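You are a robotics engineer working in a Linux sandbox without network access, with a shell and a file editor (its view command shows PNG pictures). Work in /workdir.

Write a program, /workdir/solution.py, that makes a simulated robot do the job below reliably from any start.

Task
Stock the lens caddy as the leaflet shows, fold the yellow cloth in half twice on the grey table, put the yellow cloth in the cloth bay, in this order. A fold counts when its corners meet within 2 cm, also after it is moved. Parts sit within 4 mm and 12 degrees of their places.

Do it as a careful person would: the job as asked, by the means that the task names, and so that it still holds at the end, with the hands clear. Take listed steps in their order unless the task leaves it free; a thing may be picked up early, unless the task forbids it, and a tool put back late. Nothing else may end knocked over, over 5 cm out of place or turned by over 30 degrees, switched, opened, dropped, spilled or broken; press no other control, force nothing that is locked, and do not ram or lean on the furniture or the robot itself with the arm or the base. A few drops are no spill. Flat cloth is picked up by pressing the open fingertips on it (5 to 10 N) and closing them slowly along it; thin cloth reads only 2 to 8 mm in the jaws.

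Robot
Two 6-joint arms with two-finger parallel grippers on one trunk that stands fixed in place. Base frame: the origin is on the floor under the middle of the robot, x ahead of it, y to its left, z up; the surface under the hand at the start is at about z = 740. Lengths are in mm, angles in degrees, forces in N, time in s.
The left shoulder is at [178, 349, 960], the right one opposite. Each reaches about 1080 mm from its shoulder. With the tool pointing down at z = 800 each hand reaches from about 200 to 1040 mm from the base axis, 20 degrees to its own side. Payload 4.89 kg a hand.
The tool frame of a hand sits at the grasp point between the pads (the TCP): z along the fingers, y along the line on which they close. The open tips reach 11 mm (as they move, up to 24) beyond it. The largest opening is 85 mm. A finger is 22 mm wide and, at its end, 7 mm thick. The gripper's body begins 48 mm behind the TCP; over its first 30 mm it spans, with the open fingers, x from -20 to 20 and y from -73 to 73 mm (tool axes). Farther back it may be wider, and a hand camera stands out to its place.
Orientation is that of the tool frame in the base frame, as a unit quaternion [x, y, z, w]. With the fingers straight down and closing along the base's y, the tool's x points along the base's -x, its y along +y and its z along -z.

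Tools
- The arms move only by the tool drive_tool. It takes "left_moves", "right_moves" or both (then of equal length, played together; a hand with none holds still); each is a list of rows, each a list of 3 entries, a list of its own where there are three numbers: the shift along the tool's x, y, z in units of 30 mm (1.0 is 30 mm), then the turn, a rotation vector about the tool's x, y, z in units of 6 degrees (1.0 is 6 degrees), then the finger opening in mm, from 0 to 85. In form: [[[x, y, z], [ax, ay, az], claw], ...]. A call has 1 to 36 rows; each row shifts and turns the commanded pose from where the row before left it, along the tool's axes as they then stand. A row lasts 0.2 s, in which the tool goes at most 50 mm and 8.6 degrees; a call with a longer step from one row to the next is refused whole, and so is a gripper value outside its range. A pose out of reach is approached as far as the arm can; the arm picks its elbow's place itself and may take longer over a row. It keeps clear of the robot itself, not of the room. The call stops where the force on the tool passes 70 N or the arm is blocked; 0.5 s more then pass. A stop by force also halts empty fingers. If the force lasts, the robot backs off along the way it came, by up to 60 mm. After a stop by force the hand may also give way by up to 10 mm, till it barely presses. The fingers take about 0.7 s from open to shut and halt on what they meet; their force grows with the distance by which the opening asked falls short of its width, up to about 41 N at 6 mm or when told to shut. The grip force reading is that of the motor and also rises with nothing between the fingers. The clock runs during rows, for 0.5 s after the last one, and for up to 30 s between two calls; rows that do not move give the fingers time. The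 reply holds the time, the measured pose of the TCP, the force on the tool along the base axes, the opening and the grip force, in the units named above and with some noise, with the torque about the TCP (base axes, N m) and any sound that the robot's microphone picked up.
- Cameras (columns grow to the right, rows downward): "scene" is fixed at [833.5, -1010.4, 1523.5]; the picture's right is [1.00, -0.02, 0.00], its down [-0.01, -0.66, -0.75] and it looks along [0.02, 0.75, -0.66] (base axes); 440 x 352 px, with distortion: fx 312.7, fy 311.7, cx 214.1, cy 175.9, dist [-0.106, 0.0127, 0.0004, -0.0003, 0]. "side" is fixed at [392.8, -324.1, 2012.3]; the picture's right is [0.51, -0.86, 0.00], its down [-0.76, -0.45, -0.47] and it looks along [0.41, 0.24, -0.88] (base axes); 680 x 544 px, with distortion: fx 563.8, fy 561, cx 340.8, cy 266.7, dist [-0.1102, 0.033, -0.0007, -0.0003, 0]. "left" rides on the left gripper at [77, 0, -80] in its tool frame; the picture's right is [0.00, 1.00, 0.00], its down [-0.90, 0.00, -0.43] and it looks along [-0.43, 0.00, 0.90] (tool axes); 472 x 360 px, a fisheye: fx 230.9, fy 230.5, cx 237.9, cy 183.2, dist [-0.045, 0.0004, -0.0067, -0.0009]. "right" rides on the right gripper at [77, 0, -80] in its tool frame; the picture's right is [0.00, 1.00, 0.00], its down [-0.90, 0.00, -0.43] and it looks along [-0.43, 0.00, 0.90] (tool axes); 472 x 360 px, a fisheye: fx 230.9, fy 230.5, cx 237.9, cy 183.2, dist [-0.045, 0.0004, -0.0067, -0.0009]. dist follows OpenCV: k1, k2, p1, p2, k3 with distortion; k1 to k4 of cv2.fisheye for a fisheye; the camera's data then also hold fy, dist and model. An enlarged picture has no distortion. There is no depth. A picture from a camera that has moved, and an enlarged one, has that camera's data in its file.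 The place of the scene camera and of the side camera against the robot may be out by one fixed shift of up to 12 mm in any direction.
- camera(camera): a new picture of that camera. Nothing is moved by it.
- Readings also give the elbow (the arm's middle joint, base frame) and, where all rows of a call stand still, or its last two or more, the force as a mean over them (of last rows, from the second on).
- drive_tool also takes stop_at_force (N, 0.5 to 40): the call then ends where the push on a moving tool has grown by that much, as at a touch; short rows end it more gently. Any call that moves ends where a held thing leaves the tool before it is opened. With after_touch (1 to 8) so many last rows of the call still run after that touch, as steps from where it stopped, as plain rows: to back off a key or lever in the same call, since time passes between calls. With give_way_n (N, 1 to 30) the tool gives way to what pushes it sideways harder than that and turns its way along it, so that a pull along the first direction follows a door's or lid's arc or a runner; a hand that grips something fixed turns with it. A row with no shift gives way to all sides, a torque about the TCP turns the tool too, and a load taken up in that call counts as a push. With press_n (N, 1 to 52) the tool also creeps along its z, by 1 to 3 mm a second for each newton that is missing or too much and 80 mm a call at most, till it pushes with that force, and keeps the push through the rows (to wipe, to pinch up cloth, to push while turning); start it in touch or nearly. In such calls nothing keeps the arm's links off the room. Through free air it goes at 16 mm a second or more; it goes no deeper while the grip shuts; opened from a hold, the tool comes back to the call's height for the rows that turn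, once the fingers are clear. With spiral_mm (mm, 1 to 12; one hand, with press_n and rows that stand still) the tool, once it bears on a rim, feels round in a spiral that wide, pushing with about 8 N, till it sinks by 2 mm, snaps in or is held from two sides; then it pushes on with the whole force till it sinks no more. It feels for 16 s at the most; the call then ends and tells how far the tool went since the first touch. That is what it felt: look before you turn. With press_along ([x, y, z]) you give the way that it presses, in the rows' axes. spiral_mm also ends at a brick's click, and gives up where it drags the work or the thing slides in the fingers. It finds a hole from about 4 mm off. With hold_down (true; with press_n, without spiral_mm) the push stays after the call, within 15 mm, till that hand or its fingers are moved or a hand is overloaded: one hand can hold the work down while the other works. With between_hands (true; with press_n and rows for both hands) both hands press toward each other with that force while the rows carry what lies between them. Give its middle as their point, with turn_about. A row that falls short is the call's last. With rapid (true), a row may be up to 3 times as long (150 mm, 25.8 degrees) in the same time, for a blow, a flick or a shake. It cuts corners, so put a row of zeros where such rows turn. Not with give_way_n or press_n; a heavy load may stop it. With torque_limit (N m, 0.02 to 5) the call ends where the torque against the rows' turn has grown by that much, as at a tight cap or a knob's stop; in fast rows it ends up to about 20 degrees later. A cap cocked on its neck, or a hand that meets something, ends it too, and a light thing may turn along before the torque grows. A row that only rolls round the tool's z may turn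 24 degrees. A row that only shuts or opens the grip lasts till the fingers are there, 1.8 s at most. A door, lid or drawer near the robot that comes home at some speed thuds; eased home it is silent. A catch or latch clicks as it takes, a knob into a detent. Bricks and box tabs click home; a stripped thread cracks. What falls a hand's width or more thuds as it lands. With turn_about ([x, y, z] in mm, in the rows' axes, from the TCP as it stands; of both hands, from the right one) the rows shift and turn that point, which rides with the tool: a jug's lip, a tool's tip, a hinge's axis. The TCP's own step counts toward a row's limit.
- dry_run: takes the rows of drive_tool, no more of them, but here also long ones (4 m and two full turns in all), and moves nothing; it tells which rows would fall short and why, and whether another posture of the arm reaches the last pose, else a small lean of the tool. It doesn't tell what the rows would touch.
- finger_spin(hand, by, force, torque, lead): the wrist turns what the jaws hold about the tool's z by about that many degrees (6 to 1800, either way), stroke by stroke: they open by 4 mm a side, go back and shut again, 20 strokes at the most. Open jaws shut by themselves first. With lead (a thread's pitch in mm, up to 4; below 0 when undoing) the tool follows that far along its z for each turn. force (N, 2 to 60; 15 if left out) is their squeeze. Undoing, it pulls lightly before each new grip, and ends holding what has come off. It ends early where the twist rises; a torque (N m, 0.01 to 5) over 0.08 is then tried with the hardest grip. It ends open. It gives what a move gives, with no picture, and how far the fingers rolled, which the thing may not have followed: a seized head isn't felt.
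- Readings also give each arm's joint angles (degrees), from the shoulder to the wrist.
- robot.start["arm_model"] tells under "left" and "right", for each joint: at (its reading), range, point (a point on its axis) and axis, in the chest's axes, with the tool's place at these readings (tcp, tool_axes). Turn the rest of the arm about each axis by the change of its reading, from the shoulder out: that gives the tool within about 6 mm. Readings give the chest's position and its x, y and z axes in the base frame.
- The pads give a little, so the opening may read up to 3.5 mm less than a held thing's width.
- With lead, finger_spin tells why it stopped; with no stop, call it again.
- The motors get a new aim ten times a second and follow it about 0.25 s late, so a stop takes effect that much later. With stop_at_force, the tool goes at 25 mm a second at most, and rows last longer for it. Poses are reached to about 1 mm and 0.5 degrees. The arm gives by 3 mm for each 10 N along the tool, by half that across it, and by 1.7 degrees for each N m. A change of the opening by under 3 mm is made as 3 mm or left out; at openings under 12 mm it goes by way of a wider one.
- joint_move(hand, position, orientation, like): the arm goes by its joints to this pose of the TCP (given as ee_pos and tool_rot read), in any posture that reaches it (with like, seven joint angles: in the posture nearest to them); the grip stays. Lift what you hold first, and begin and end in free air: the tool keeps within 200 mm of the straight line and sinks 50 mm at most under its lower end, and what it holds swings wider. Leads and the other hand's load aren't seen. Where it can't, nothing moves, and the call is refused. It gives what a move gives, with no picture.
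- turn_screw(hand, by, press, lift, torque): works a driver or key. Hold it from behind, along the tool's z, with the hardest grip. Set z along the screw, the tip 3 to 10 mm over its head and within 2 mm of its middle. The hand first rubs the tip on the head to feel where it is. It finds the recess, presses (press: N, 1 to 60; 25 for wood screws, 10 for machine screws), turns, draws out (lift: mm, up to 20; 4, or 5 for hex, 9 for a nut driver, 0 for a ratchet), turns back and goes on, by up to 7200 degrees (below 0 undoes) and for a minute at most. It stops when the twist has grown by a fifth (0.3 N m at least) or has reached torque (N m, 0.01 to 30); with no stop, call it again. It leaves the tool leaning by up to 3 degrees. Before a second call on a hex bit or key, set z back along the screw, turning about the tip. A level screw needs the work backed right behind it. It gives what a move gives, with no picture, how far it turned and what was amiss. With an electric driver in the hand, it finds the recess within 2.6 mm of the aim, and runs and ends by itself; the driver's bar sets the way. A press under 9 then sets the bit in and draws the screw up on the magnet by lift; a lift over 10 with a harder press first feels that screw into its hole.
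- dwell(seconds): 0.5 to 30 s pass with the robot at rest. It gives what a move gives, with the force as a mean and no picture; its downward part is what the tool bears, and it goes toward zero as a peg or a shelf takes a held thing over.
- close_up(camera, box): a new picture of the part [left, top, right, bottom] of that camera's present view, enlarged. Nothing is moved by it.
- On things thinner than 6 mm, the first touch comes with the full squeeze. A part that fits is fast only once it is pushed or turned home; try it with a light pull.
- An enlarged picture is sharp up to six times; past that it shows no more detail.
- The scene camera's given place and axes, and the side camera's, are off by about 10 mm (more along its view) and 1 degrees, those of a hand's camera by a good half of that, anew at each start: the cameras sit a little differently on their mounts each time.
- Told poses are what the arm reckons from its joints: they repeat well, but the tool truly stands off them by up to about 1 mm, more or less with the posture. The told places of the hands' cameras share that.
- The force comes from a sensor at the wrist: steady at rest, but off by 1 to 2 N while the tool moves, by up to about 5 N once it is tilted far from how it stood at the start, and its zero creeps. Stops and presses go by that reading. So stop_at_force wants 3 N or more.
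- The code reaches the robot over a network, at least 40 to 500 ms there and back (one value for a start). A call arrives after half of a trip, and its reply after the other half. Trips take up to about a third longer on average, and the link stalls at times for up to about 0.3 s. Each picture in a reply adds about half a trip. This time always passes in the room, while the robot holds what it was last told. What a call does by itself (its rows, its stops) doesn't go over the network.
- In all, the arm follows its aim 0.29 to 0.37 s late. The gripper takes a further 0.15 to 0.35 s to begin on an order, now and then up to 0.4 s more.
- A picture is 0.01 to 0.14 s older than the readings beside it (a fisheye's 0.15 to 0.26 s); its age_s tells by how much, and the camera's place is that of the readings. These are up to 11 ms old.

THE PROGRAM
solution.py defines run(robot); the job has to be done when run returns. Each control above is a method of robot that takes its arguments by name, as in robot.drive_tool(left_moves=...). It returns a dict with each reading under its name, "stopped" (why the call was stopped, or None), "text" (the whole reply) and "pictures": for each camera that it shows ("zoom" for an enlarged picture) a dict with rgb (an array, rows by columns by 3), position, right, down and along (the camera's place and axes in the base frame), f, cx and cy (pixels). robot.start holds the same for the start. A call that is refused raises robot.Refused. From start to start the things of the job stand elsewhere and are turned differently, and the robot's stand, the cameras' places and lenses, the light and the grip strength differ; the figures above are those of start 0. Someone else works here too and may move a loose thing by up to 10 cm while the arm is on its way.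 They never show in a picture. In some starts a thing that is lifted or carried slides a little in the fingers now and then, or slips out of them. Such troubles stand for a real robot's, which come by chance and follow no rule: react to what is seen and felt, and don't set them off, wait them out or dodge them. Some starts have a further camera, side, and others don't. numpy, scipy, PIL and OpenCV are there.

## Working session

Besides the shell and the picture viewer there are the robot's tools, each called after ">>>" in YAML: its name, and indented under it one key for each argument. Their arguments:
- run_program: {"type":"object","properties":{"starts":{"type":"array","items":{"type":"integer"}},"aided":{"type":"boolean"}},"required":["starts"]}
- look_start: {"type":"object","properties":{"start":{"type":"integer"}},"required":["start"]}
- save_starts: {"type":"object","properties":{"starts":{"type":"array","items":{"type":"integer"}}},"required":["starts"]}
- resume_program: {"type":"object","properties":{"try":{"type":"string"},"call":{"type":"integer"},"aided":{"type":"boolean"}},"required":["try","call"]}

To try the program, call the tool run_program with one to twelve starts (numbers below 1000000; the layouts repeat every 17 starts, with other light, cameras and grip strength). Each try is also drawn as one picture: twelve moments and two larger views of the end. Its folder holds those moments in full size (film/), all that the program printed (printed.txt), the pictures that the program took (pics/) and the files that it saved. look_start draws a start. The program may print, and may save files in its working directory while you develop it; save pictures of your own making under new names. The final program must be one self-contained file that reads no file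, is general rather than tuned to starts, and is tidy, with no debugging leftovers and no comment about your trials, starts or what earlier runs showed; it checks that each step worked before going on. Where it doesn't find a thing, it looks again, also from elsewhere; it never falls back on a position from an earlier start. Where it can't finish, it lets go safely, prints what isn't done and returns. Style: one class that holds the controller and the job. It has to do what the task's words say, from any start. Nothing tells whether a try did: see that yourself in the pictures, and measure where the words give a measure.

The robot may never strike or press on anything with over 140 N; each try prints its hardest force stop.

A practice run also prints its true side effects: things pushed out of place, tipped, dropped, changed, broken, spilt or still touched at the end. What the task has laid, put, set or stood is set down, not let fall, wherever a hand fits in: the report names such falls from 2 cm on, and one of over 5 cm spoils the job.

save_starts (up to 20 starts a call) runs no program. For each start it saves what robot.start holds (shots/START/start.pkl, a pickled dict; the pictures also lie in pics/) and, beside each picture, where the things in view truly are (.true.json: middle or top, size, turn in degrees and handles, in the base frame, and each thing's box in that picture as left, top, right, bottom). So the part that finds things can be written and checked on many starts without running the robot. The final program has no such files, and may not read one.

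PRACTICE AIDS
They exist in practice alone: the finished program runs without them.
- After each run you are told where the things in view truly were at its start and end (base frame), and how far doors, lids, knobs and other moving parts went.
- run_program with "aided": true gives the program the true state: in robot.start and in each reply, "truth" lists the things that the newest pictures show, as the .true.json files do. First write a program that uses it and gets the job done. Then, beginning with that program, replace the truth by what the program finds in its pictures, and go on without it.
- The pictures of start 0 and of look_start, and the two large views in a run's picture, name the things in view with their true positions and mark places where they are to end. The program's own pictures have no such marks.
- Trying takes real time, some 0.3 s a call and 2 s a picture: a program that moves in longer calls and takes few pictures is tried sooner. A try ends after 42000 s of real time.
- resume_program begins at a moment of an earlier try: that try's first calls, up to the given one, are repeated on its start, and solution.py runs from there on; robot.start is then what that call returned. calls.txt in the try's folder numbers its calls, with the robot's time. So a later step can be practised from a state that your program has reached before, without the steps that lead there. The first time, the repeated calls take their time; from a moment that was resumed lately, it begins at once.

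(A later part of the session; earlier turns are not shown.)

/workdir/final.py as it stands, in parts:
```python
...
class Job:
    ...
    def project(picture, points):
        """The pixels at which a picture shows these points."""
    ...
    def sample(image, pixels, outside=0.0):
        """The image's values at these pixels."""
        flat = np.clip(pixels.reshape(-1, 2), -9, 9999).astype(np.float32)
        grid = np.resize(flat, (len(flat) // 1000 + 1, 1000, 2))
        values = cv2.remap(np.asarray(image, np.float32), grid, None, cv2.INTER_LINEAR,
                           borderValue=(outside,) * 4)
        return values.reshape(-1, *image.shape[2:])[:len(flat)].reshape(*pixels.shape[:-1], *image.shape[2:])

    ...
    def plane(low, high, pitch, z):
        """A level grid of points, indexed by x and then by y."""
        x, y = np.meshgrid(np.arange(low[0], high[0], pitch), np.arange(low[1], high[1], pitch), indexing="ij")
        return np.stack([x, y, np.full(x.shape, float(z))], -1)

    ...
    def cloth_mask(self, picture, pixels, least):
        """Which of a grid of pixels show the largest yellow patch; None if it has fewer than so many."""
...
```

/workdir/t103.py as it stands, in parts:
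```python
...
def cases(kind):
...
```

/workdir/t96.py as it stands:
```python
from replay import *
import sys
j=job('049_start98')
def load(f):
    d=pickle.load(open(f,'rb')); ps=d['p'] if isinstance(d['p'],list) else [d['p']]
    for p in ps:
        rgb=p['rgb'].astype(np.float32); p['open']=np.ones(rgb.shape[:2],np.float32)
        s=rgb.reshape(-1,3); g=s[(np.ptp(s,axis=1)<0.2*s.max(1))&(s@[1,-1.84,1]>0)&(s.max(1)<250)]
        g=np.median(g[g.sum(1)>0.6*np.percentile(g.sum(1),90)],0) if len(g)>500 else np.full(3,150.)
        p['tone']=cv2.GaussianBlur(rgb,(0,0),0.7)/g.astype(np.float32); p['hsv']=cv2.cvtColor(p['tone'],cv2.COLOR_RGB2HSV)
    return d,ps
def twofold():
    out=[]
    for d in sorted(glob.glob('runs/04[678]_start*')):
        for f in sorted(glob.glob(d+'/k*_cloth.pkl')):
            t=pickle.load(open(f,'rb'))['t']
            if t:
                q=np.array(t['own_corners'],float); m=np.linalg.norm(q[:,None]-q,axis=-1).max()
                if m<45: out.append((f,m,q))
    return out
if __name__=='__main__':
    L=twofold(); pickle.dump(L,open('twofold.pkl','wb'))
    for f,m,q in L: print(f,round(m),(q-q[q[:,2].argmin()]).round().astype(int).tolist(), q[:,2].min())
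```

```bash
cd /workdir && grep -h "free corners 1" runs/04[78]_start*/log.txt | cut -c14-210 | head -60
```

```text
c506  free corners 1 blunt [4.8,4.3,0.2] shifts [[9.2,12.9],[-10.6,18.8]] err [[-1.4,0.6,1.0],[-3.4,-11.4,2.0]] [[15.9,107.0,2.0],[17.9,119.0,1.0]]
c509  free corners 1 blunt [2.2,2.6,-5.1] shifts [[1.4,0.7],[3.9,-1.5]] err [[-0.8,0.9,1.0],[-3.8,-12.1,2.0]] [[13.0,108.5,2.0],[39.0,112.5,73.0]]
c512  free corners 1 blunt [2.6,0.6,-8.5] shifts [[0.5,1.2],[-2.0,-1.6]] err [[-2.3,-0.4,1.0],[5.7,-5.4,33.0]] [[15.0,110.1,2.0],[25.0,118.1,33.0]]
c470  free corners 1 blunt [7.8,2.0,-9.5] shifts [[-0.5,7.2],[-6.3,9.5]] err [[-0.6,1.1,3.0],[1.4,3.1,2.0]] [[7.6,122.7,3.0],[9.6,124.7,2.0]]
c473  free corners 1 blunt [5.1,0.5,-8.0] shifts [[0.6,1.6],[1.0,-1.0]] err [[-1.2,-0.6,4.0],[0.8,1.4,2.0]] [[33.5,118.7,72.0],[6.5,123.7,4.0]]
c476  free corners 1 blunt [5.2,1.2,-8.7] shifts [[0.3,0.4],[-0.7,-0.2]] err [[0.5,1.0,1.0],[-1.5,-1.0,4.0]] [[17.3,122.0,33.0],[7.3,124.0,4.0]]
c702  free corners 1 blunt [10.6,5.2,-4.5] shifts [[4.5,5.1],[-9.7,11.0]] err [[-2.0,1.0,4.0],[-0.0,4.0,1.0]] [[10.7,120.1,4.0],[12.7,123.1,1.0]]
c705  free corners 1 blunt [5.7,3.0,-4.9] shifts [[4.1,2.2],[0.8,0.3]] err [[-1.1,1.8,1.0],[-3.1,-0.2,4.0]] [[34.9,114.7,72.0],[38.9,114.7,67.0]]
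c708  free corners 1 blunt [6.0,1.6,-9.0] shifts [[-0.3,1.4],[0.0,0.0]] err [[-0.8,0.4,1.0],[-3.8,-1.6,5.0]] [[11.9,120.7,5.0],[20.9,119.7,32.0]]
c424  free corners 1 blunt [11.7,3.2,-3.3] shifts [[5.7,12.5],[-9.6,16.8]] err [[-2.3,2.3,1.0],[-6.3,-7.7,2.0]] [[11.0,110.3,2.0],[15.0,120.3,1.0]]
c427  free corners 1 blunt [5.3,2.0,-5.5] shifts [[3.5,1.6],[2.4,0.6]] err [[-1.8,1.7,1.0],[-6.8,-8.3,2.0]] [[11.6,110.6,2.0],[43.6,110.6,65.0]]
c430  free corners 1 blunt [6.0,1.0,-9.6] shifts [[-0.7,1.0],[-0.6,0.0]] err [[-1.1,0.6,1.0],[7.9,-2.4,30.0]] [[10.2,110.6,1.0],[30.2,115.6,24.0]]
c510  free corners 1 blunt [5.6,3.7,-7.9] shifts [[0.1,0.9],[1.1,-2.9]] err [[-1.0,3.1,2.0],[-3.0,3.1,3.0]] [[0.3,126.3,3.0],[2.3,126.3,2.0]]
c513  free corners 1 blunt [3.5,4.4,-6.8] shifts [[2.2,1.8],[-2.1,1.3]] err [[0.8,1.3,2.0],[-1.2,2.3,3.0]] [[31.4,106.1,69.0],[29.4,119.1,72.0]]
c516  free corners 1 blunt [4.4,5.3,-8.8] shifts [[0.2,0.7],[-1.0,-0.2]] err [[0.6,0.6,2.0],[-1.4,1.6,3.0]] [[15.4,109.2,29.0],[14.4,122.2,33.0]]
c642  free corners 1 blunt [12.3,5.9,-4.6] shifts [[4.4,10.1],[-8.4,16.6]] err [[-3.1,-3.9,9.0],[0.9,5.1,1.0]] [[9.6,112.3,9.0],[13.6,121.3,1.0]]
c645  free corners 1 blunt [6.0,0.8,-5.0] shifts [[3.5,3.5],[4.0,-1.6]] err [[-1.6,1.5,1.0],[-6.6,-6.5,9.0]] [[5.6,114.9,9.0],[30.6,111.9,72.0]]
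c648  free corners 1 blunt [4.0,0.9,-9.6] shifts [[-0.8,-0.1],[-0.6,-0.0]] err [[-0.9,1.6,1.0],[4.1,-3.4,33.0]] [[7.2,113.9,10.0],[16.2,117.9,33.0]]
c561  free corners 1 blunt [11.1,2.0,-0.3] shifts [[8.7,7.5],[-1.5,6.0]] err [[-0.6,-1.3,2.0],[-1.6,1.7,1.0]] [[11.3,118.3,2.0],[10.3,121.3,1.0]]
c564  free corners 1 blunt [6.0,4.3,-7.7] shifts [[1.3,1.2],[1.0,-1.0]] err [[-0.9,0.5,1.0],[0.1,-2.5,2.0]] [[35.3,111.4,71.0],[12.3,119.4,2.0]]
c567  free corners 1 blunt [5.3,4.9,-8.9] shifts [[0.1,0.9],[-1.1,0.4]] err [[-1.0,-0.4,1.0],[1.0,-3.4,2.0]] [[20.4,114.0,30.0],[14.4,119.0,2.0]]
c387  free corners 1 blunt [5.2,2.1,-9.1] shifts [[-5.8,-9.0],[-0.1,-6.6]] err [[7.4,-119.6,3.0],[5.4,-120.6,1.0]] [[-0.8,0.5,3.0],[-2.8,-0.5,1.0]]
c390  free corners 1 blunt [3.0,0.1,-8.1] shifts [[0.8,0.9],[0.9,-1.1]] err [[31.6,-108.6,70.0],[7.6,-120.6,3.0]] [[-0.7,1.6,3.0],[-2.7,-0.4,1.0]]
c393  free corners 1 blunt [3.0,0.1,-9.7] shifts [[-0.7,-0.2],[-0.7,-0.3]] err [[16.3,-110.4,30.0],[8.3,-120.4,4.0]] [[-0.0,2.0,4.0],[-2.0,-0.0,1.0]]
c437  free corners 1 blunt [7.2,9.0,8.2] shifts [[7.1,5.9],[17.2,15.2]] err [[5.0,-1.5,18.0],[5.0,3.5,9.0]] [[-2.7,108.2,18.0],[-2.7,113.2,9.0]]
c440  free corners 1 blunt [8.4,10.1,3.1] shifts [[2.5,-1.6],[12.1,0.6]] err [[-2.5,-0.9,18.0],[-1.5,4.1,9.0]] [[-19.8,106.6,18.0],[9.2,108.6,72.0]]
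c443  free corners 1 blunt [8.1,7.8,-5.0] shifts [[4.0,0.1],[2.9,-2.3]] err [[-3.5,-3.0,19.0],[-5.5,2.0,10.0]] [[-8.7,107.9,31.0],[-19.7,106.9,19.0]]
c411  free corners 1 blunt [7.8,4.9,-13.4] shifts [[-7.9,4.7],[-4.4,9.6]] err [[1.9,2.3,6.0],[4.9,5.3,2.0]] [[1.4,119.8,6.0],[4.4,122.8,2.0]]
c414  free corners 1 blunt [8.0,2.5,-3.9] shifts [[5.1,1.6],[2.1,-0.8]] err [[-0.3,2.7,3.0],[-4.3,0.7,7.0]] [[29.2,110.6,67.0],[25.2,117.6,72.0]]
c417  free corners 1 blunt [8.2,3.1,-7.7] shifts [[1.3,1.0],[0.8,1.7]] err [[-1.6,1.7,3.0],[-5.6,-0.3,7.0]] [[14.5,110.9,28.0],[-2.5,118.9,7.0]]
c478  free corners 1 blunt [8.7,8.9,-9.5] shifts [[-0.5,11.1],[-12.3,20.5]] err [[-2.5,-2.3,4.0],[1.5,3.7,1.0]] [[8.6,111.9,4.0],[12.6,117.9,1.0]]
c481  free corners 1 blunt [4.3,2.9,-2.1] shifts [[2.5,3.5],[6.9,-2.8]] err [[-1.0,0.1,1.0],[-5.0,-5.9,4.0]] [[27.7,105.7,72.0],[1.7,114.7,4.0]]
c484  free corners 1 blunt [2.1,1.2,-9.3] shifts [[-1.3,0.4],[-0.3,-1.4]] err [[0.3,-0.3,1.0],[-3.7,-6.3,4.0]] [[12.0,113.1,32.0],[2.0,116.1,4.0]]
c424  free corners 1 blunt [9.9,7.2,-2.3] shifts [[-1.7,-19.1],[6.7,-11.3]] err [[15.4,-117.4,9.0],[15.4,-118.4,1.0]] [[2.9,-1.9,9.0],[2.9,-2.9,1.0]]
c427  free corners 1 blunt [5.7,3.1,-2.6] shifts [[3.5,-0.0],[6.4,-3.8]] err [[35.9,-108.4,70.0],[37.9,-110.4,68.0]] [[-1.5,-0.1,1.0],[-1.5,0.9,9.0]]
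c430  free corners 1 blunt [5.0,2.4,-9.9] shifts [[-0.9,-0.3],[-1.2,-1.0]] err [[24.7,-114.2,30.0],[26.7,-116.2,27.0]] [[0.7,1.0,1.0],[0.7,2.0,10.0]]
c628  free corners 1 blunt [3.7,0.7,-21.9] shifts [[-13.4,3.4],[-12.9,4.1]] err [[1.9,1.8,1.0],[-0.1,2.8,1.0]] [[4.5,124.3,1.0],[2.5,125.3,1.0]]
c631  free corners 1 blunt [1.8,1.2,-8.2] shifts [[0.2,0.9],[0.8,-1.0]] err [[-0.2,1.9,2.0],[1.8,0.9,1.0]] [[32.7,120.3,68.0],[3.7,125.3,1.0]]
c634  free corners 1 blunt [2.9,1.2,-8.3] shifts [[0.4,0.5],[0.7,0.5]] err [[1.4,0.4,1.0],[-0.6,1.4,2.0]] [[13.9,121.8,28.0],[2.9,124.8,1.0]]
c463  free corners 1 blunt [10.5,7.3,-7.1] shifts [[1.9,22.6],[-13.3,16.5]] err [[-1.3,1.7,1.0],[-5.3,-6.3,5.0]] [[11.4,114.5,5.0],[15.4,122.5,1.0]]
c466  free corners 1 blunt [7.5,9.5,-3.1] shifts [[-1.7,1.3],[5.9,-1.8]] err [[-0.6,0.4,1.0],[-5.6,-7.6,4.0]] [[3.5,116.3,4.0],[37.5,117.3,70.0]]
c469  free corners 1 blunt [7.0,10.7,-8.0] shifts [[-1.9,0.2],[1.0,-1.2]] err [[-0.8,0.3,1.0],[10.2,-1.7,29.0]] [[0.5,116.5,4.0],[16.5,123.5,29.0]]
c421  free corners 1 blunt [6.8,1.2,-4.1] shifts [[4.9,18.8],[-3.1,18.3]] err [[-1.2,0.9,1.0],[-1.2,-5.1,2.0]] [[14.2,117.4,2.0],[14.2,123.4,1.0]]
c424  free corners 1 blunt [5.6,2.2,-6.3] shifts [[2.7,0.8],[0.1,0.1]] err [[-0.9,1.1,1.0],[-0.9,-5.9,2.0]] [[40.1,106.4,75.0],[17.1,117.4,2.0]]
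c427  free corners 1 blunt [5.0,4.1,-9.7] shifts [[-0.7,1.1],[-1.0,-0.8]] err [[-0.2,0.1,1.0],[-1.2,-6.9,3.0]] [[25.1,111.2,35.0],[17.1,118.2,3.0]]
c560  free corners 1 blunt [9.6,9.2,-8.6] shifts [[-3.4,-11.6],[0.4,-2.1]] err [[7.9,-111.6,2.0],[13.9,-113.6,6.0]] [[-1.2,-1.3,2.0],[4.8,-3.3,6.0]]
c563  free corners 1 blunt [5.2,6.9,-3.6] shifts [[0.3,0.2],[5.4,-1.7]] err [[38.6,-106.7,70.0],[13.6,-113.7,2.0]] [[-0.6,-1.6,2.0],[5.4,-1.6,6.0]]
c566  free corners 1 blunt [4.7,2.7,-6.0] shifts [[-1.8,2.0],[3.0,-1.5]] err [[30.4,-112.7,27.0],[27.4,-113.7,30.0]] [[0.3,-0.1,2.0],[6.3,-1.1,5.0]]
c530  free corners 1 blunt [11.4,6.7,-12.8] shifts [[-11.9,-21.1],[-3.8,-13.7]] err [[14.9,-118.2,5.0],[14.9,-118.2,1.0]] [[2.0,-2.6,5.0],[2.0,-2.6,1.0]]
c533  free corners 1 blunt [6.8,3.3,-3.4] shifts [[0.2,0.5],[5.6,-2.3]] err [[38.7,-107.7,74.0],[39.7,-108.7,71.0]] [[-0.5,-0.3,5.0],[-0.5,-1.3,1.0]]
c536  free corners 1 blunt [6.1,3.7,-9.6] shifts [[-0.6,-0.8],[-0.6,-0.3]] err [[26.3,-112.8,35.0],[28.3,-112.8,31.0]] [[-1.0,0.0,5.0],[0.0,-1.0,1.0]]
c392  free corners 1 blunt [14.5,10.7,-14.8] shifts [[-5.8,9.8],[-10.5,20.8]] err [[1.4,0.6,6.0],[8.4,9.6,1.0]] [[9.0,110.7,6.0],[16.0,119.7,1.0]]
c439  free corners 1 blunt [8.8,4.2,-6.9] shifts [[2.1,14.9],[-5.0,19.3]] err [[-1.3,1.1,1.0],[12.7,5.1,1.0]] [[6.5,118.3,1.0],[20.5,122.3,1.0]]
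c442  free corners 1 blunt [9.6,2.5,-5.7] shifts [[-2.0,0.3],[3.3,-1.6]] err [[-0.4,0.8,1.0],[13.6,4.8,1.0]] [[24.2,107.0,77.0],[2.2,120.0,1.0]]
c445  free corners 1 blunt [9.4,1.0,-7.7] shifts [[-0.7,0.1],[1.3,-1.3]] err [[0.4,-0.4,1.0],[2.4,-10.4,38.0]] [[2.9,110.3,38.0],[0.9,120.3,1.0]]
```

```bash
cd /workdir && cat > t107.py <<'E'
from t103 import *
def stagger(self, picture, corner, ways):
    ends = [corner]
    for outward in (ways, ways[::-1]):
        grid = corner - self.plane((-25, -20), (45, 45), 0.25, 0)[..., :2] @ outward
        pixels = self.project(picture, grid)
        mask = self.cloth_mask(picture, pixels, 1)
        front = np.where(mask.any(0), mask.argmax(0), len(mask) - 1)
        rises = -np.diff([np.roll(ndimage.gaussian_filter1d(front / 4, 1.5), by) for by in (12, 4, -4, -12)], axis=0)
        steps = rises[1] - np.maximum(rises[0], rises[2]).clip(0)
        shade = np.log(self.sample(picture["tone"], pixels)[..., :2].mean(-1) + 0.1)
        inner = ndimage.binary_erosion(mask, iterations=7)
        contrast = np.dstack([ndimage.gaussian_filter(shade, 2.2, order=(0, order)) for order in (1, 2)])
        contrast = np.tanh(contrast / (K * np.median(np.abs(contrast[inner]), 0))) * inner[..., None]
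        starts = np.c_[np.arange(len(front)), ndimage.maximum_filter1d(front, 17)]
        runs = [np.outer(np.arange(8, 56, 2), [slant, 1]) for slant in np.linspace(-0.4, 0.4, 21)]
        lines = np.linalg.norm(self.sample(contrast, starts[:, None, None] + runs).mean(2), axis=-1).max(1)
        for score, least in ((steps, 0.9), (lines, T)):
            found = (score == ndimage.maximum_filter1d(score, 21)) & (score > least) & (front < 160)
            ends += [grid[front[column + 6], column] for column in 80 + np.flatnonzero(found[80:192])]
    return np.array(max(product(ends, ends), key=lambda pair: np.linalg.norm(pair[0] - pair[1])))
data={k:list(cases(k)) for k in ('look1','two')}
for K,T in ((6,0.9),(6,1.0),(6,0.8),(9,0.7)):
  for kind in data:
    out=[]
    for f,ps,corner,ways,q in data[kind]:
        e=stagger(j,ps[0],corner,ways); p=ps[0]
        qq=p['eye']+(q-p['eye'])*((742-p['eye'][2])/(q[:,2]-p['eye'][2]))[:,None]
        lq=(q-corner)@ways.T
        out.append(np.r_[np.linalg.norm(e[0]-e[1]),np.linalg.norm(qq[:,None]-qq,axis=-1).max(),(lq.max(0)+lq.min(0))/2-(e.mean(0)-corner)@ways.T])
    o=np.array(out); print(K,T,kind,(o[:,0]-o[:,1]).round().astype(int).tolist(),o[:,2:].mean(0).round(1),o[:,2:].std(0).round(1))
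    if kind=='look1': print('   ',o[:,0].round().astype(int).tolist())
E
python3 t107.py
```

```text
6 0.9 look1 [1, -3, 0, -1, -2, -3, -1, 0, -1, -4, 0, 0, 1, -3, 2, 1, 0, -2, 0, -2, 0, 2, -2, -3, -3, -2, -1] [-1.3  1.7] [1.8 1.2]
    [1, 3, 7, 15, 13, 14, 5, 8, 12, 0, 5, 11, 4, 13, 5, 2, 10, 6, 10, 4, 2, 13, 4, 0, 0, 12, 13]
6 0.9 two [-5, -2, -3, -7, -1, -18, -16, -17, -16, -15, -16, -2, -1, -1, 0, 0, -12, -12, -14, -4, -4, -3, 0, -2, -3, -1, -3, 0, 0, -8, -2, -1, -1, -6, -3, -3, -9, -5, -6, -2, 0, -1, -3, -2, -1, -2, -7, -1, -2, -6, -5, -1, 0, -1, 0, -1, -1, 0, 0, -11, -8, -2, -5, -3, -6, -2, -1, -3] [-0.6 -1.4] [1.8 2.6]
6 1.0 look1 [1, -3, 0, -1, -2, -3, -1, 0, -1, -4, 0, 0, 1, -3, 2, 1, 0, -2, 0, -2, 0, 2, -2, -3, -3, -2, -1] [-1.3  1.7] [1.8 1.2]
    [1, 3, 7, 15, 13, 14, 5, 8, 12, 0, 5, 11, 4, 13, 5, 2, 10, 6, 10, 4, 2, 13, 4, 0, 0, 12, 13]
6 1.0 two [-5, -2, -6, -7, -1, -18, -16, -17, -16, -15, -16, -2, -1, -1, 0, 0, -12, -12, -14, -4, -4, -3, 0, -2, -3, -1, -3, 0, 0, -8, -2, -1, -1, -6, -3, -3, -9, -5, -6, -2, 0, -1, -3, -2, -1, -2, -7, -1, -2, -6, -5, -2, 0, -1, 0, -1, -1, -2, 0, -11, -8, -2, -5, -3, -6, -2, -1, -3] [-0.7 -1.5] [1.8 2.6]
6 0.8 look1 [1, -3, 0, -1, -2, 10, -1, 0, -1, -4, 0, 0, 1, -3, 2, 1, 0, -2, 0, -2, 0, 2, -2, -3, -3, -2, -1] [-1.3  2. ] [1.8 2.2]
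    [1, 3, 7, 15, 13, 28, 5, 8, 12, 0, 5, 11, 4, 13, 5, 2, 10, 6, 10, 4, 2, 13, 4, 0, 0, 12, 13]
6 0.8 two [-5, -2, -2, -6, -1, -18, -16, -17, -16, -15, -16, -2, -1, -1, 0, 0, -12, -12, -14, -4, -4, -3, 0, -2, -3, -1, -3, 0, 0, -8, -2, -1, -1, -6, -3, -3, -7, -5, -6, -2, 0, -1, -3, -2, -1, -2, -7, -1, -2, -6, -5, -1, 0, -1, 0, -1, -1, 0, 0, -11, -8, -2, -5, -3, -6, -2, -1, -3] [-0.7 -1.4] [1.8 2.6]
9 0.7 look1 [1, -3, -1, -1, -2, -3, -1, 0, 0, -4, 0, 0, 1, -3, 2, 0, 0, -2, 0, -2, 0, 2, -2, -3, -3, -2, 0] [-1.3  1.7] [1.8 1.2]
    [1, 3, 6, 15, 13, 14, 5, 8, 12, 0, 5, 11, 4, 13, 5, 2, 10, 6, 10, 4, 2, 13, 4, 0, 0, 12, 15]
9 0.7 two [-5, -2, -3, -7, -1, -18, -16, -17, -16, -15, -16, -2, -1, -1, 0, -1, -12, -12, -14, -4, -4, -3, 0, -2, -3, -1, -3, 0, 0, -8, -2, -1, -1, -6, -3, -3, -9, -5, -6, -2, 0, -2, -3, -2, -1, -2, -7, -1, -2, -6, -3, -1, 0, -1, 0, -1, -1, 0, 0, -11, -8, -2, -5, -3, -6, -2, -1, -3] [-0.7 -1.5] [1.8 2.6]
```

```bash
cd /workdir; ls src; wc -l src/*.py; cmp solution.py final_049.py && echo same; cat src/45_spot.py
```

```text
00_head.py
05_init.py
10_motion.py
15_room.py
20_camera.py
25_table.py
30_caddy.py
40_shapes.py
45_spot.py
50_stock.py
55_arms.py
60_cloth_see.py
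65_cloth_hands.py
70_spread.py
72_edge.py
75_fold.py
80_job.py
dev.py
   148 src/00_head.py
    41 src/05_init.py
   198 src/10_motion.py
    44 src/15_room.py
   240 src/20_camera.py
    66 src/25_table.py
    92 src/30_caddy.py
    64 src/40_shapes.py
   216 src/45_spot.py
   371 src/50_stock.py
    56 src/55_arms.py
   174 src/60_cloth_see.py
   230 src/65_cloth_hands.py
   147 src/70_spread.py
   213 src/72_edge.py
   179 src/75_fold.py
   136 src/80_job.py
   139 src/dev.py
  2754 total
same
    def surface(self, name, body):
        """Points all over a part."""
        heights, radii = np.array([point[:2] for point in PARTS[name]["profile"]], float).T
        angle = np.linspace(0, 2 * np.pi, 16, endpoint=False)
        ring = np.stack([np.cos(angle), np.sin(angle), 0 * angle], -1)
        heights = np.maximum.accumulate(heights) + 1e-3 * np.arange(len(heights))
        points = [np.interp(z, heights, radii) * ring + z * UP for z in np.linspace(0, self.height(name), 13)]
        return body[0] + body[1].apply(np.concatenate(points))

    def without(self, picture, names):
        """The picture with these parts marked as hiding what lies behind them."""
        clear = picture["open"].copy()
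        for name in names:
            pixels = np.clip(self.project(picture, self.surface(name, self.parts[name])), -3000, 3000)
            hull = cv2.convexHull(pixels.astype(np.int32))
            cv2.fillConvexPoly(clear, hull, 0.0)
            cv2.polylines(clear, [hull], True, 0.0, 3)
        return dict(picture, open=clear)

    def shows(self, picture, points):
        """Whether the points are in view, not far off and not behind the fingers."""
        points = np.atleast_2d(points)
        near = np.linalg.norm(points - picture["eye"], axis=-1) < 620
        return np.mean(near & (self.sample(picture["open"], self.project(picture, points)) > 0.99)) > 0.8

    def hints(self, name, pictures, level, count):
        """The places on a level over the table at which the pictures agree on a part's telling colour."""
        grid = self.plane(self.table[0], self.table[1], 4.0, TABLE_Z + level)
        hint = self.share(pictures, [self.coloured(picture, PARTS[name]["mark"][0]) for picture in pictures], grid)[0]
        hint = ndimage.gaussian_filter(hint, 1.5) - 0.7 * ndimage.gaussian_filter(hint, 9.0)
        peaks = (hint == ndimage.maximum_filter(hint, 7)) & (hint > 0.1) & self.vacant(grid)
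        on_cloth = np.linalg.norm(grid[peaks][:, None, :2] - self.heap[:, :2], axis=-1).min(1, initial=99) < 9
        return grid[peaks][np.argsort(0.3 * on_cloth - hint[peaks])[:count]]

    def vacant(self, places):
        """Which places lie left of the leaflet and aren't taken by a part that is known."""
        vacant = places[..., 1] > self.table[1][1] - PARTS_REACH
        for name, body in self.parts.items():
            middle = body[0] + body[1].apply(self.height(name) / 2 * UP)
            vacant &= np.linalg.norm(places[..., :2] - middle[:2], axis=-1) > PARTS[name]["hole"][2] + 8
        return vacant

    def candidates(self, name, pictures, ways, levels):
        """Guesses at a part that rests in one of these ways, with scores; the best first.

        A part with a telling colour is sought where that shows on these levels, any other all over the table.
        """
        if PARTS[name]["mark"][0]:
            places, span = np.vstack([self.hints(name, pictures, level, 6 // len(levels)) for level in levels]), 16
        else:
            low = np.r_[self.table[0][0], self.table[1][1] - PARTS_REACH]
            places, span = self.plane(low + 30, self.table[1] + 29, 60.0, TABLE_Z).reshape(-1, 3), 32
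        guesses = [self.resting(name, place, *way) for place in places for way in ways]
        found = self.rate(name, pictures, guesses, span, 4.0 if len(ways) > 1 else 3.2)
        return [(score, body) for score, body in found if self.vacant(self.mark(name, body))]

    @staticmethod
    def mark(name, body):
        return body[0] + body[1].apply(PARTS[name]["mark"][1] * UP)

    def rate(self, name, pictures, bodies, span, pitch):
        """Shifts each guess at a part to where the pictures together fit it best; the best first, with scores."""
        shifts = self.plane((-span, -span), (span + 0.1, span + 0.1), pitch, 0).reshape(-1, 3)
        shape, found = self.part_shape(name), []
        for body in bodies:
            views = [picture for picture in pictures if self.shows(picture, body[0] + body[1].apply(30 * UP))]
            views = sorted(views, key=lambda picture: np.linalg.norm(picture["eye"] - body[0]))[:4]
            if views:
                scores = sum(self.sweep(picture, shape, body, shifts, pitch) for picture in views) / (len(views) + 0.4)
                found.append((scores.max(), (body[0] + shifts[scores.argmax()], body[1])))
        return sorted(found, key=lambda entry: -entry[0])

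    def resting(self, name, mark, heading, tilt):
        """A part tilted towards a heading, with its mark over this place and its lowest point on the ground."""
        rotation = Rotation.from_euler("ZY", [heading, tilt], degrees=True)
        foot = mark - rotation.apply(PARTS[name]["mark"][1] * UP)
        points = self.surface(name, (foot, rotation))
        lowest = points[points[:, 2].argmin()]
        return foot + (self.ground(mark if tilt % 90 == 0 else lowest) - lowest[2]) * UP, rotation

    def spot_part(self, name, pictures):
        """A part that stands upright, or None."""
        found = self.rate(name, pictures, [(self.hole(name), Rotation.identity())], 0, 3.0)
        found += self.candidates(name, pictures, [(0, 0)], [PARTS[name]["mark"][1]])
        found.sort(key=lambda entry: -entry[0])
        self.note("spot", name, [(round(float(s), 2), b[0].round().tolist()) for s, b in found[:3]])
        for score, body in found[:4]:
            body = body if score > 0.45 else score > 0.2 and self.inspect(name, body, 12)
            if body:
                return body
        return None

    def spot_fallen(self, name, pictures):
        """A part that lies, leans or stands on its head, or None."""
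        radius, tried = PARTS[name]["hole"][2], []
        ways = [(heading, 90) for heading in range(0, 360 if PARTS[name]["mark"][0] else 180, 20)] + [(0, 0), (0, 180)]
        for score, body in self.candidates(name, pictures, ways, [radius + 3, FOAM_TOP + radius]):
            mark = self.mark(name, body)
            if len(tried) < 4 and score > 0.08 and all(np.linalg.norm(mark - other) > 50 for other in tried):
                tried.append(mark)
                self.note("fallen?", name, score, body[0], body[1].apply(UP))
                found = self.inspect_fallen(name, mark)
                if found:
                    return found
        return None

    def inspect_fallen(self, name, mark):
        """Looks from three sides at a part that may lie in any way near a place."""
        pictures = []
        for turn, lean in ((0, 0), (70, 22), (-70, 22)):
            if self.go_see(mark, 280, turn, lean):
                pictures.append(self.without(self.look(WORKER, mark + 105 * AROUND), set(self.parts) - {name}))
        ways = [(heading, 90) for heading in range(0, 360, 10)] + [(0, 0), (0, 180)]
        ways += [(heading, tilt) for tilt in (15, 32, 50, 65, 78, 102, 115, 130) for heading in range(0, 360, 20)]
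        guesses = [self.resting(name, mark, *way) for way in ways]
        guesses += [(foot + lift * UP, rotation) for foot, rotation in guesses[:36] for lift in (-18, 10, 20)]
        shape, fits = self.part_shape(name), []
        for _, body in self.rate(name, pictures, guesses, 16, 4.0)[:10]:
            for reach in (5.0, 3.0, 1.5, 1.0):
                matches = [self.match(picture, shape, body, reach) for picture in pictures]
                body, quality = self.solve(matches, body, [5, 5, 5, 8, 8, 0], body[1])
            fits += [(score * quality, body) for score, _ in self.rate(name, pictures, [body], 0, 1.5)]
        score, body = max(fits, key=lambda fit: fit[0], default=(0, None))
        for picture in pictures[:3] if body else ():
            self.note("fallen", name, score, body[0], body[1].apply(UP), picture=picture, shape=shape, body=body)
        return body if score > 0.22 else None

    def ground(self, place):
        """The height of what a thing at this place would stand on."""
        local = self.caddy[1].inv().apply(np.r_[place[:2], TABLE_Z] - self.caddy[0])
        if (np.abs(local[:2]) > CADDY_HALF).any():
            return TABLE_Z
        sunk = any(np.hypot(*(local[:2] - part["hole"][:2])) < part["hole"][2] / 2 for part in PARTS.values())
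        return TABLE_Z + (CADDY_FLOOR if sunk or local[1] > BAY_MIDDLE[1] - BAY_HALF[1] else FOAM_TOP)

    def fit_part(self, name, picture, body, span):
        """An upright part as a picture shows it within span of a place, or None."""
        shape = self.part_shape(name)
        nearer = [other for other, (place, _) in self.parts.items() if other != name
                  and np.linalg.norm(place - picture["eye"]) < np.linalg.norm(body[0] - picture["eye"])]
        picture = self.without(picture, nearer)
        for reach in (span, 2):
            found, score = self.search(picture, shape, body, reach, 2.0)
            found, quality = self.align(picture, shape, found, [2, 2, 0, 0, 0, 0])
            self.note("fit", name, reach, score, quality, found[0], picture=picture, shape=shape, body=found)
            if score > 0.22 and quality > 0.68:
                return found
        return None

    def go_see(self, point, distance, turn, lean):
        """Brings the working hand's camera to bear on a point; tells whether it could."""
        for more in range(0, 150, 25):
            pose = self.viewpoint(WORKER, point, distance + more, self.bearing(WORKER, point) + turn, lean)
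            if pose is not None:
                return not self.travel(WORKER, pose, rest=2)
        return False

    def inspect(self, name, body, span):
        """Looks closely, from one side after another, for an upright part near a place."""
        for turn in (0, 60, -60):
            if self.go_see(body[0] + 30 * UP, 250, turn, 25):
                found = self.fit_part(name, self.look(WORKER, self.around(name, body, span)), body, span)
                if found:
                    return found
        return None

    def around(self, name, body, span):
        """Points that bound a part wherever it is within span."""
        return (self.surface(name, body)[::4, None] + (span + 6) * AROUND).reshape(-1, 3)

    def find_caddy(self, pictures):
        """Finds the caddy anew, and with it the parts that it holds."""
        body = self.spot_caddy(pictures)
        if body is None:
            return False
        self.caddy = body
        return self.check_caddy() if self.mount[WORKER].any() else self.calibrate(WORKER)

    def check_caddy(self):
        """Looks, from one side after another, for the caddy near its place; tells whether it is there."""
        return any(self.go_see(self.in_caddy(FOAM_MIDDLE), 330, turn, 0) and self.follow_caddy(self.look(WORKER), 16)
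                   for turn in (0, 70, -70))

    def follow_caddy(self, picture, span):
        """Brings the caddy's place up to date from a picture; tells whether the picture showed it."""
        if self.held:
            self.carried()
        body, quality = self.fit_caddy(self.without(picture, self.parts), span)
        self.note("caddy", quality, body[0], body[1].as_euler("ZYX", degrees=True)[0], picture=self.without(picture, self.parts), shape=self.caddy_shape, body=body)
        if quality < 0.55:
            return False
        self.caddy = body
        self.parts.update({name: (self.hole(name), Rotation.identity()) for name in self.stocked})
        return True

    def find_things(self):
        """Finds the caddy, the cloth and every loose part anew."""
        self.parts = {}
        for _ in range(3):
            pictures = self.overview(WORKER)
            if self.find_caddy(pictures):
                break
        else:
            raise self.Unfinished("the caddy was not found")
        pictures = [self.mounted(picture, self.mount[WORKER]) for picture in pictures]
        table = self.spot_table(pictures)
        if table is not None and np.abs(table - self.table)[:, 0].max() < 30:
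            self.table[:, 0] = table[:, 0]
        self.note("table", self.table)
        self.heap = self.spot_cloth(pictures)
        for spot in (self.spot_part, self.spot_fallen):
            for name in sorted(PARTS, key=lambda name: PARTS[name]["mark"][0] is None):
                body = name not in self.parts and spot(name, pictures)
                if body:
                    self.parts[name] = body
```

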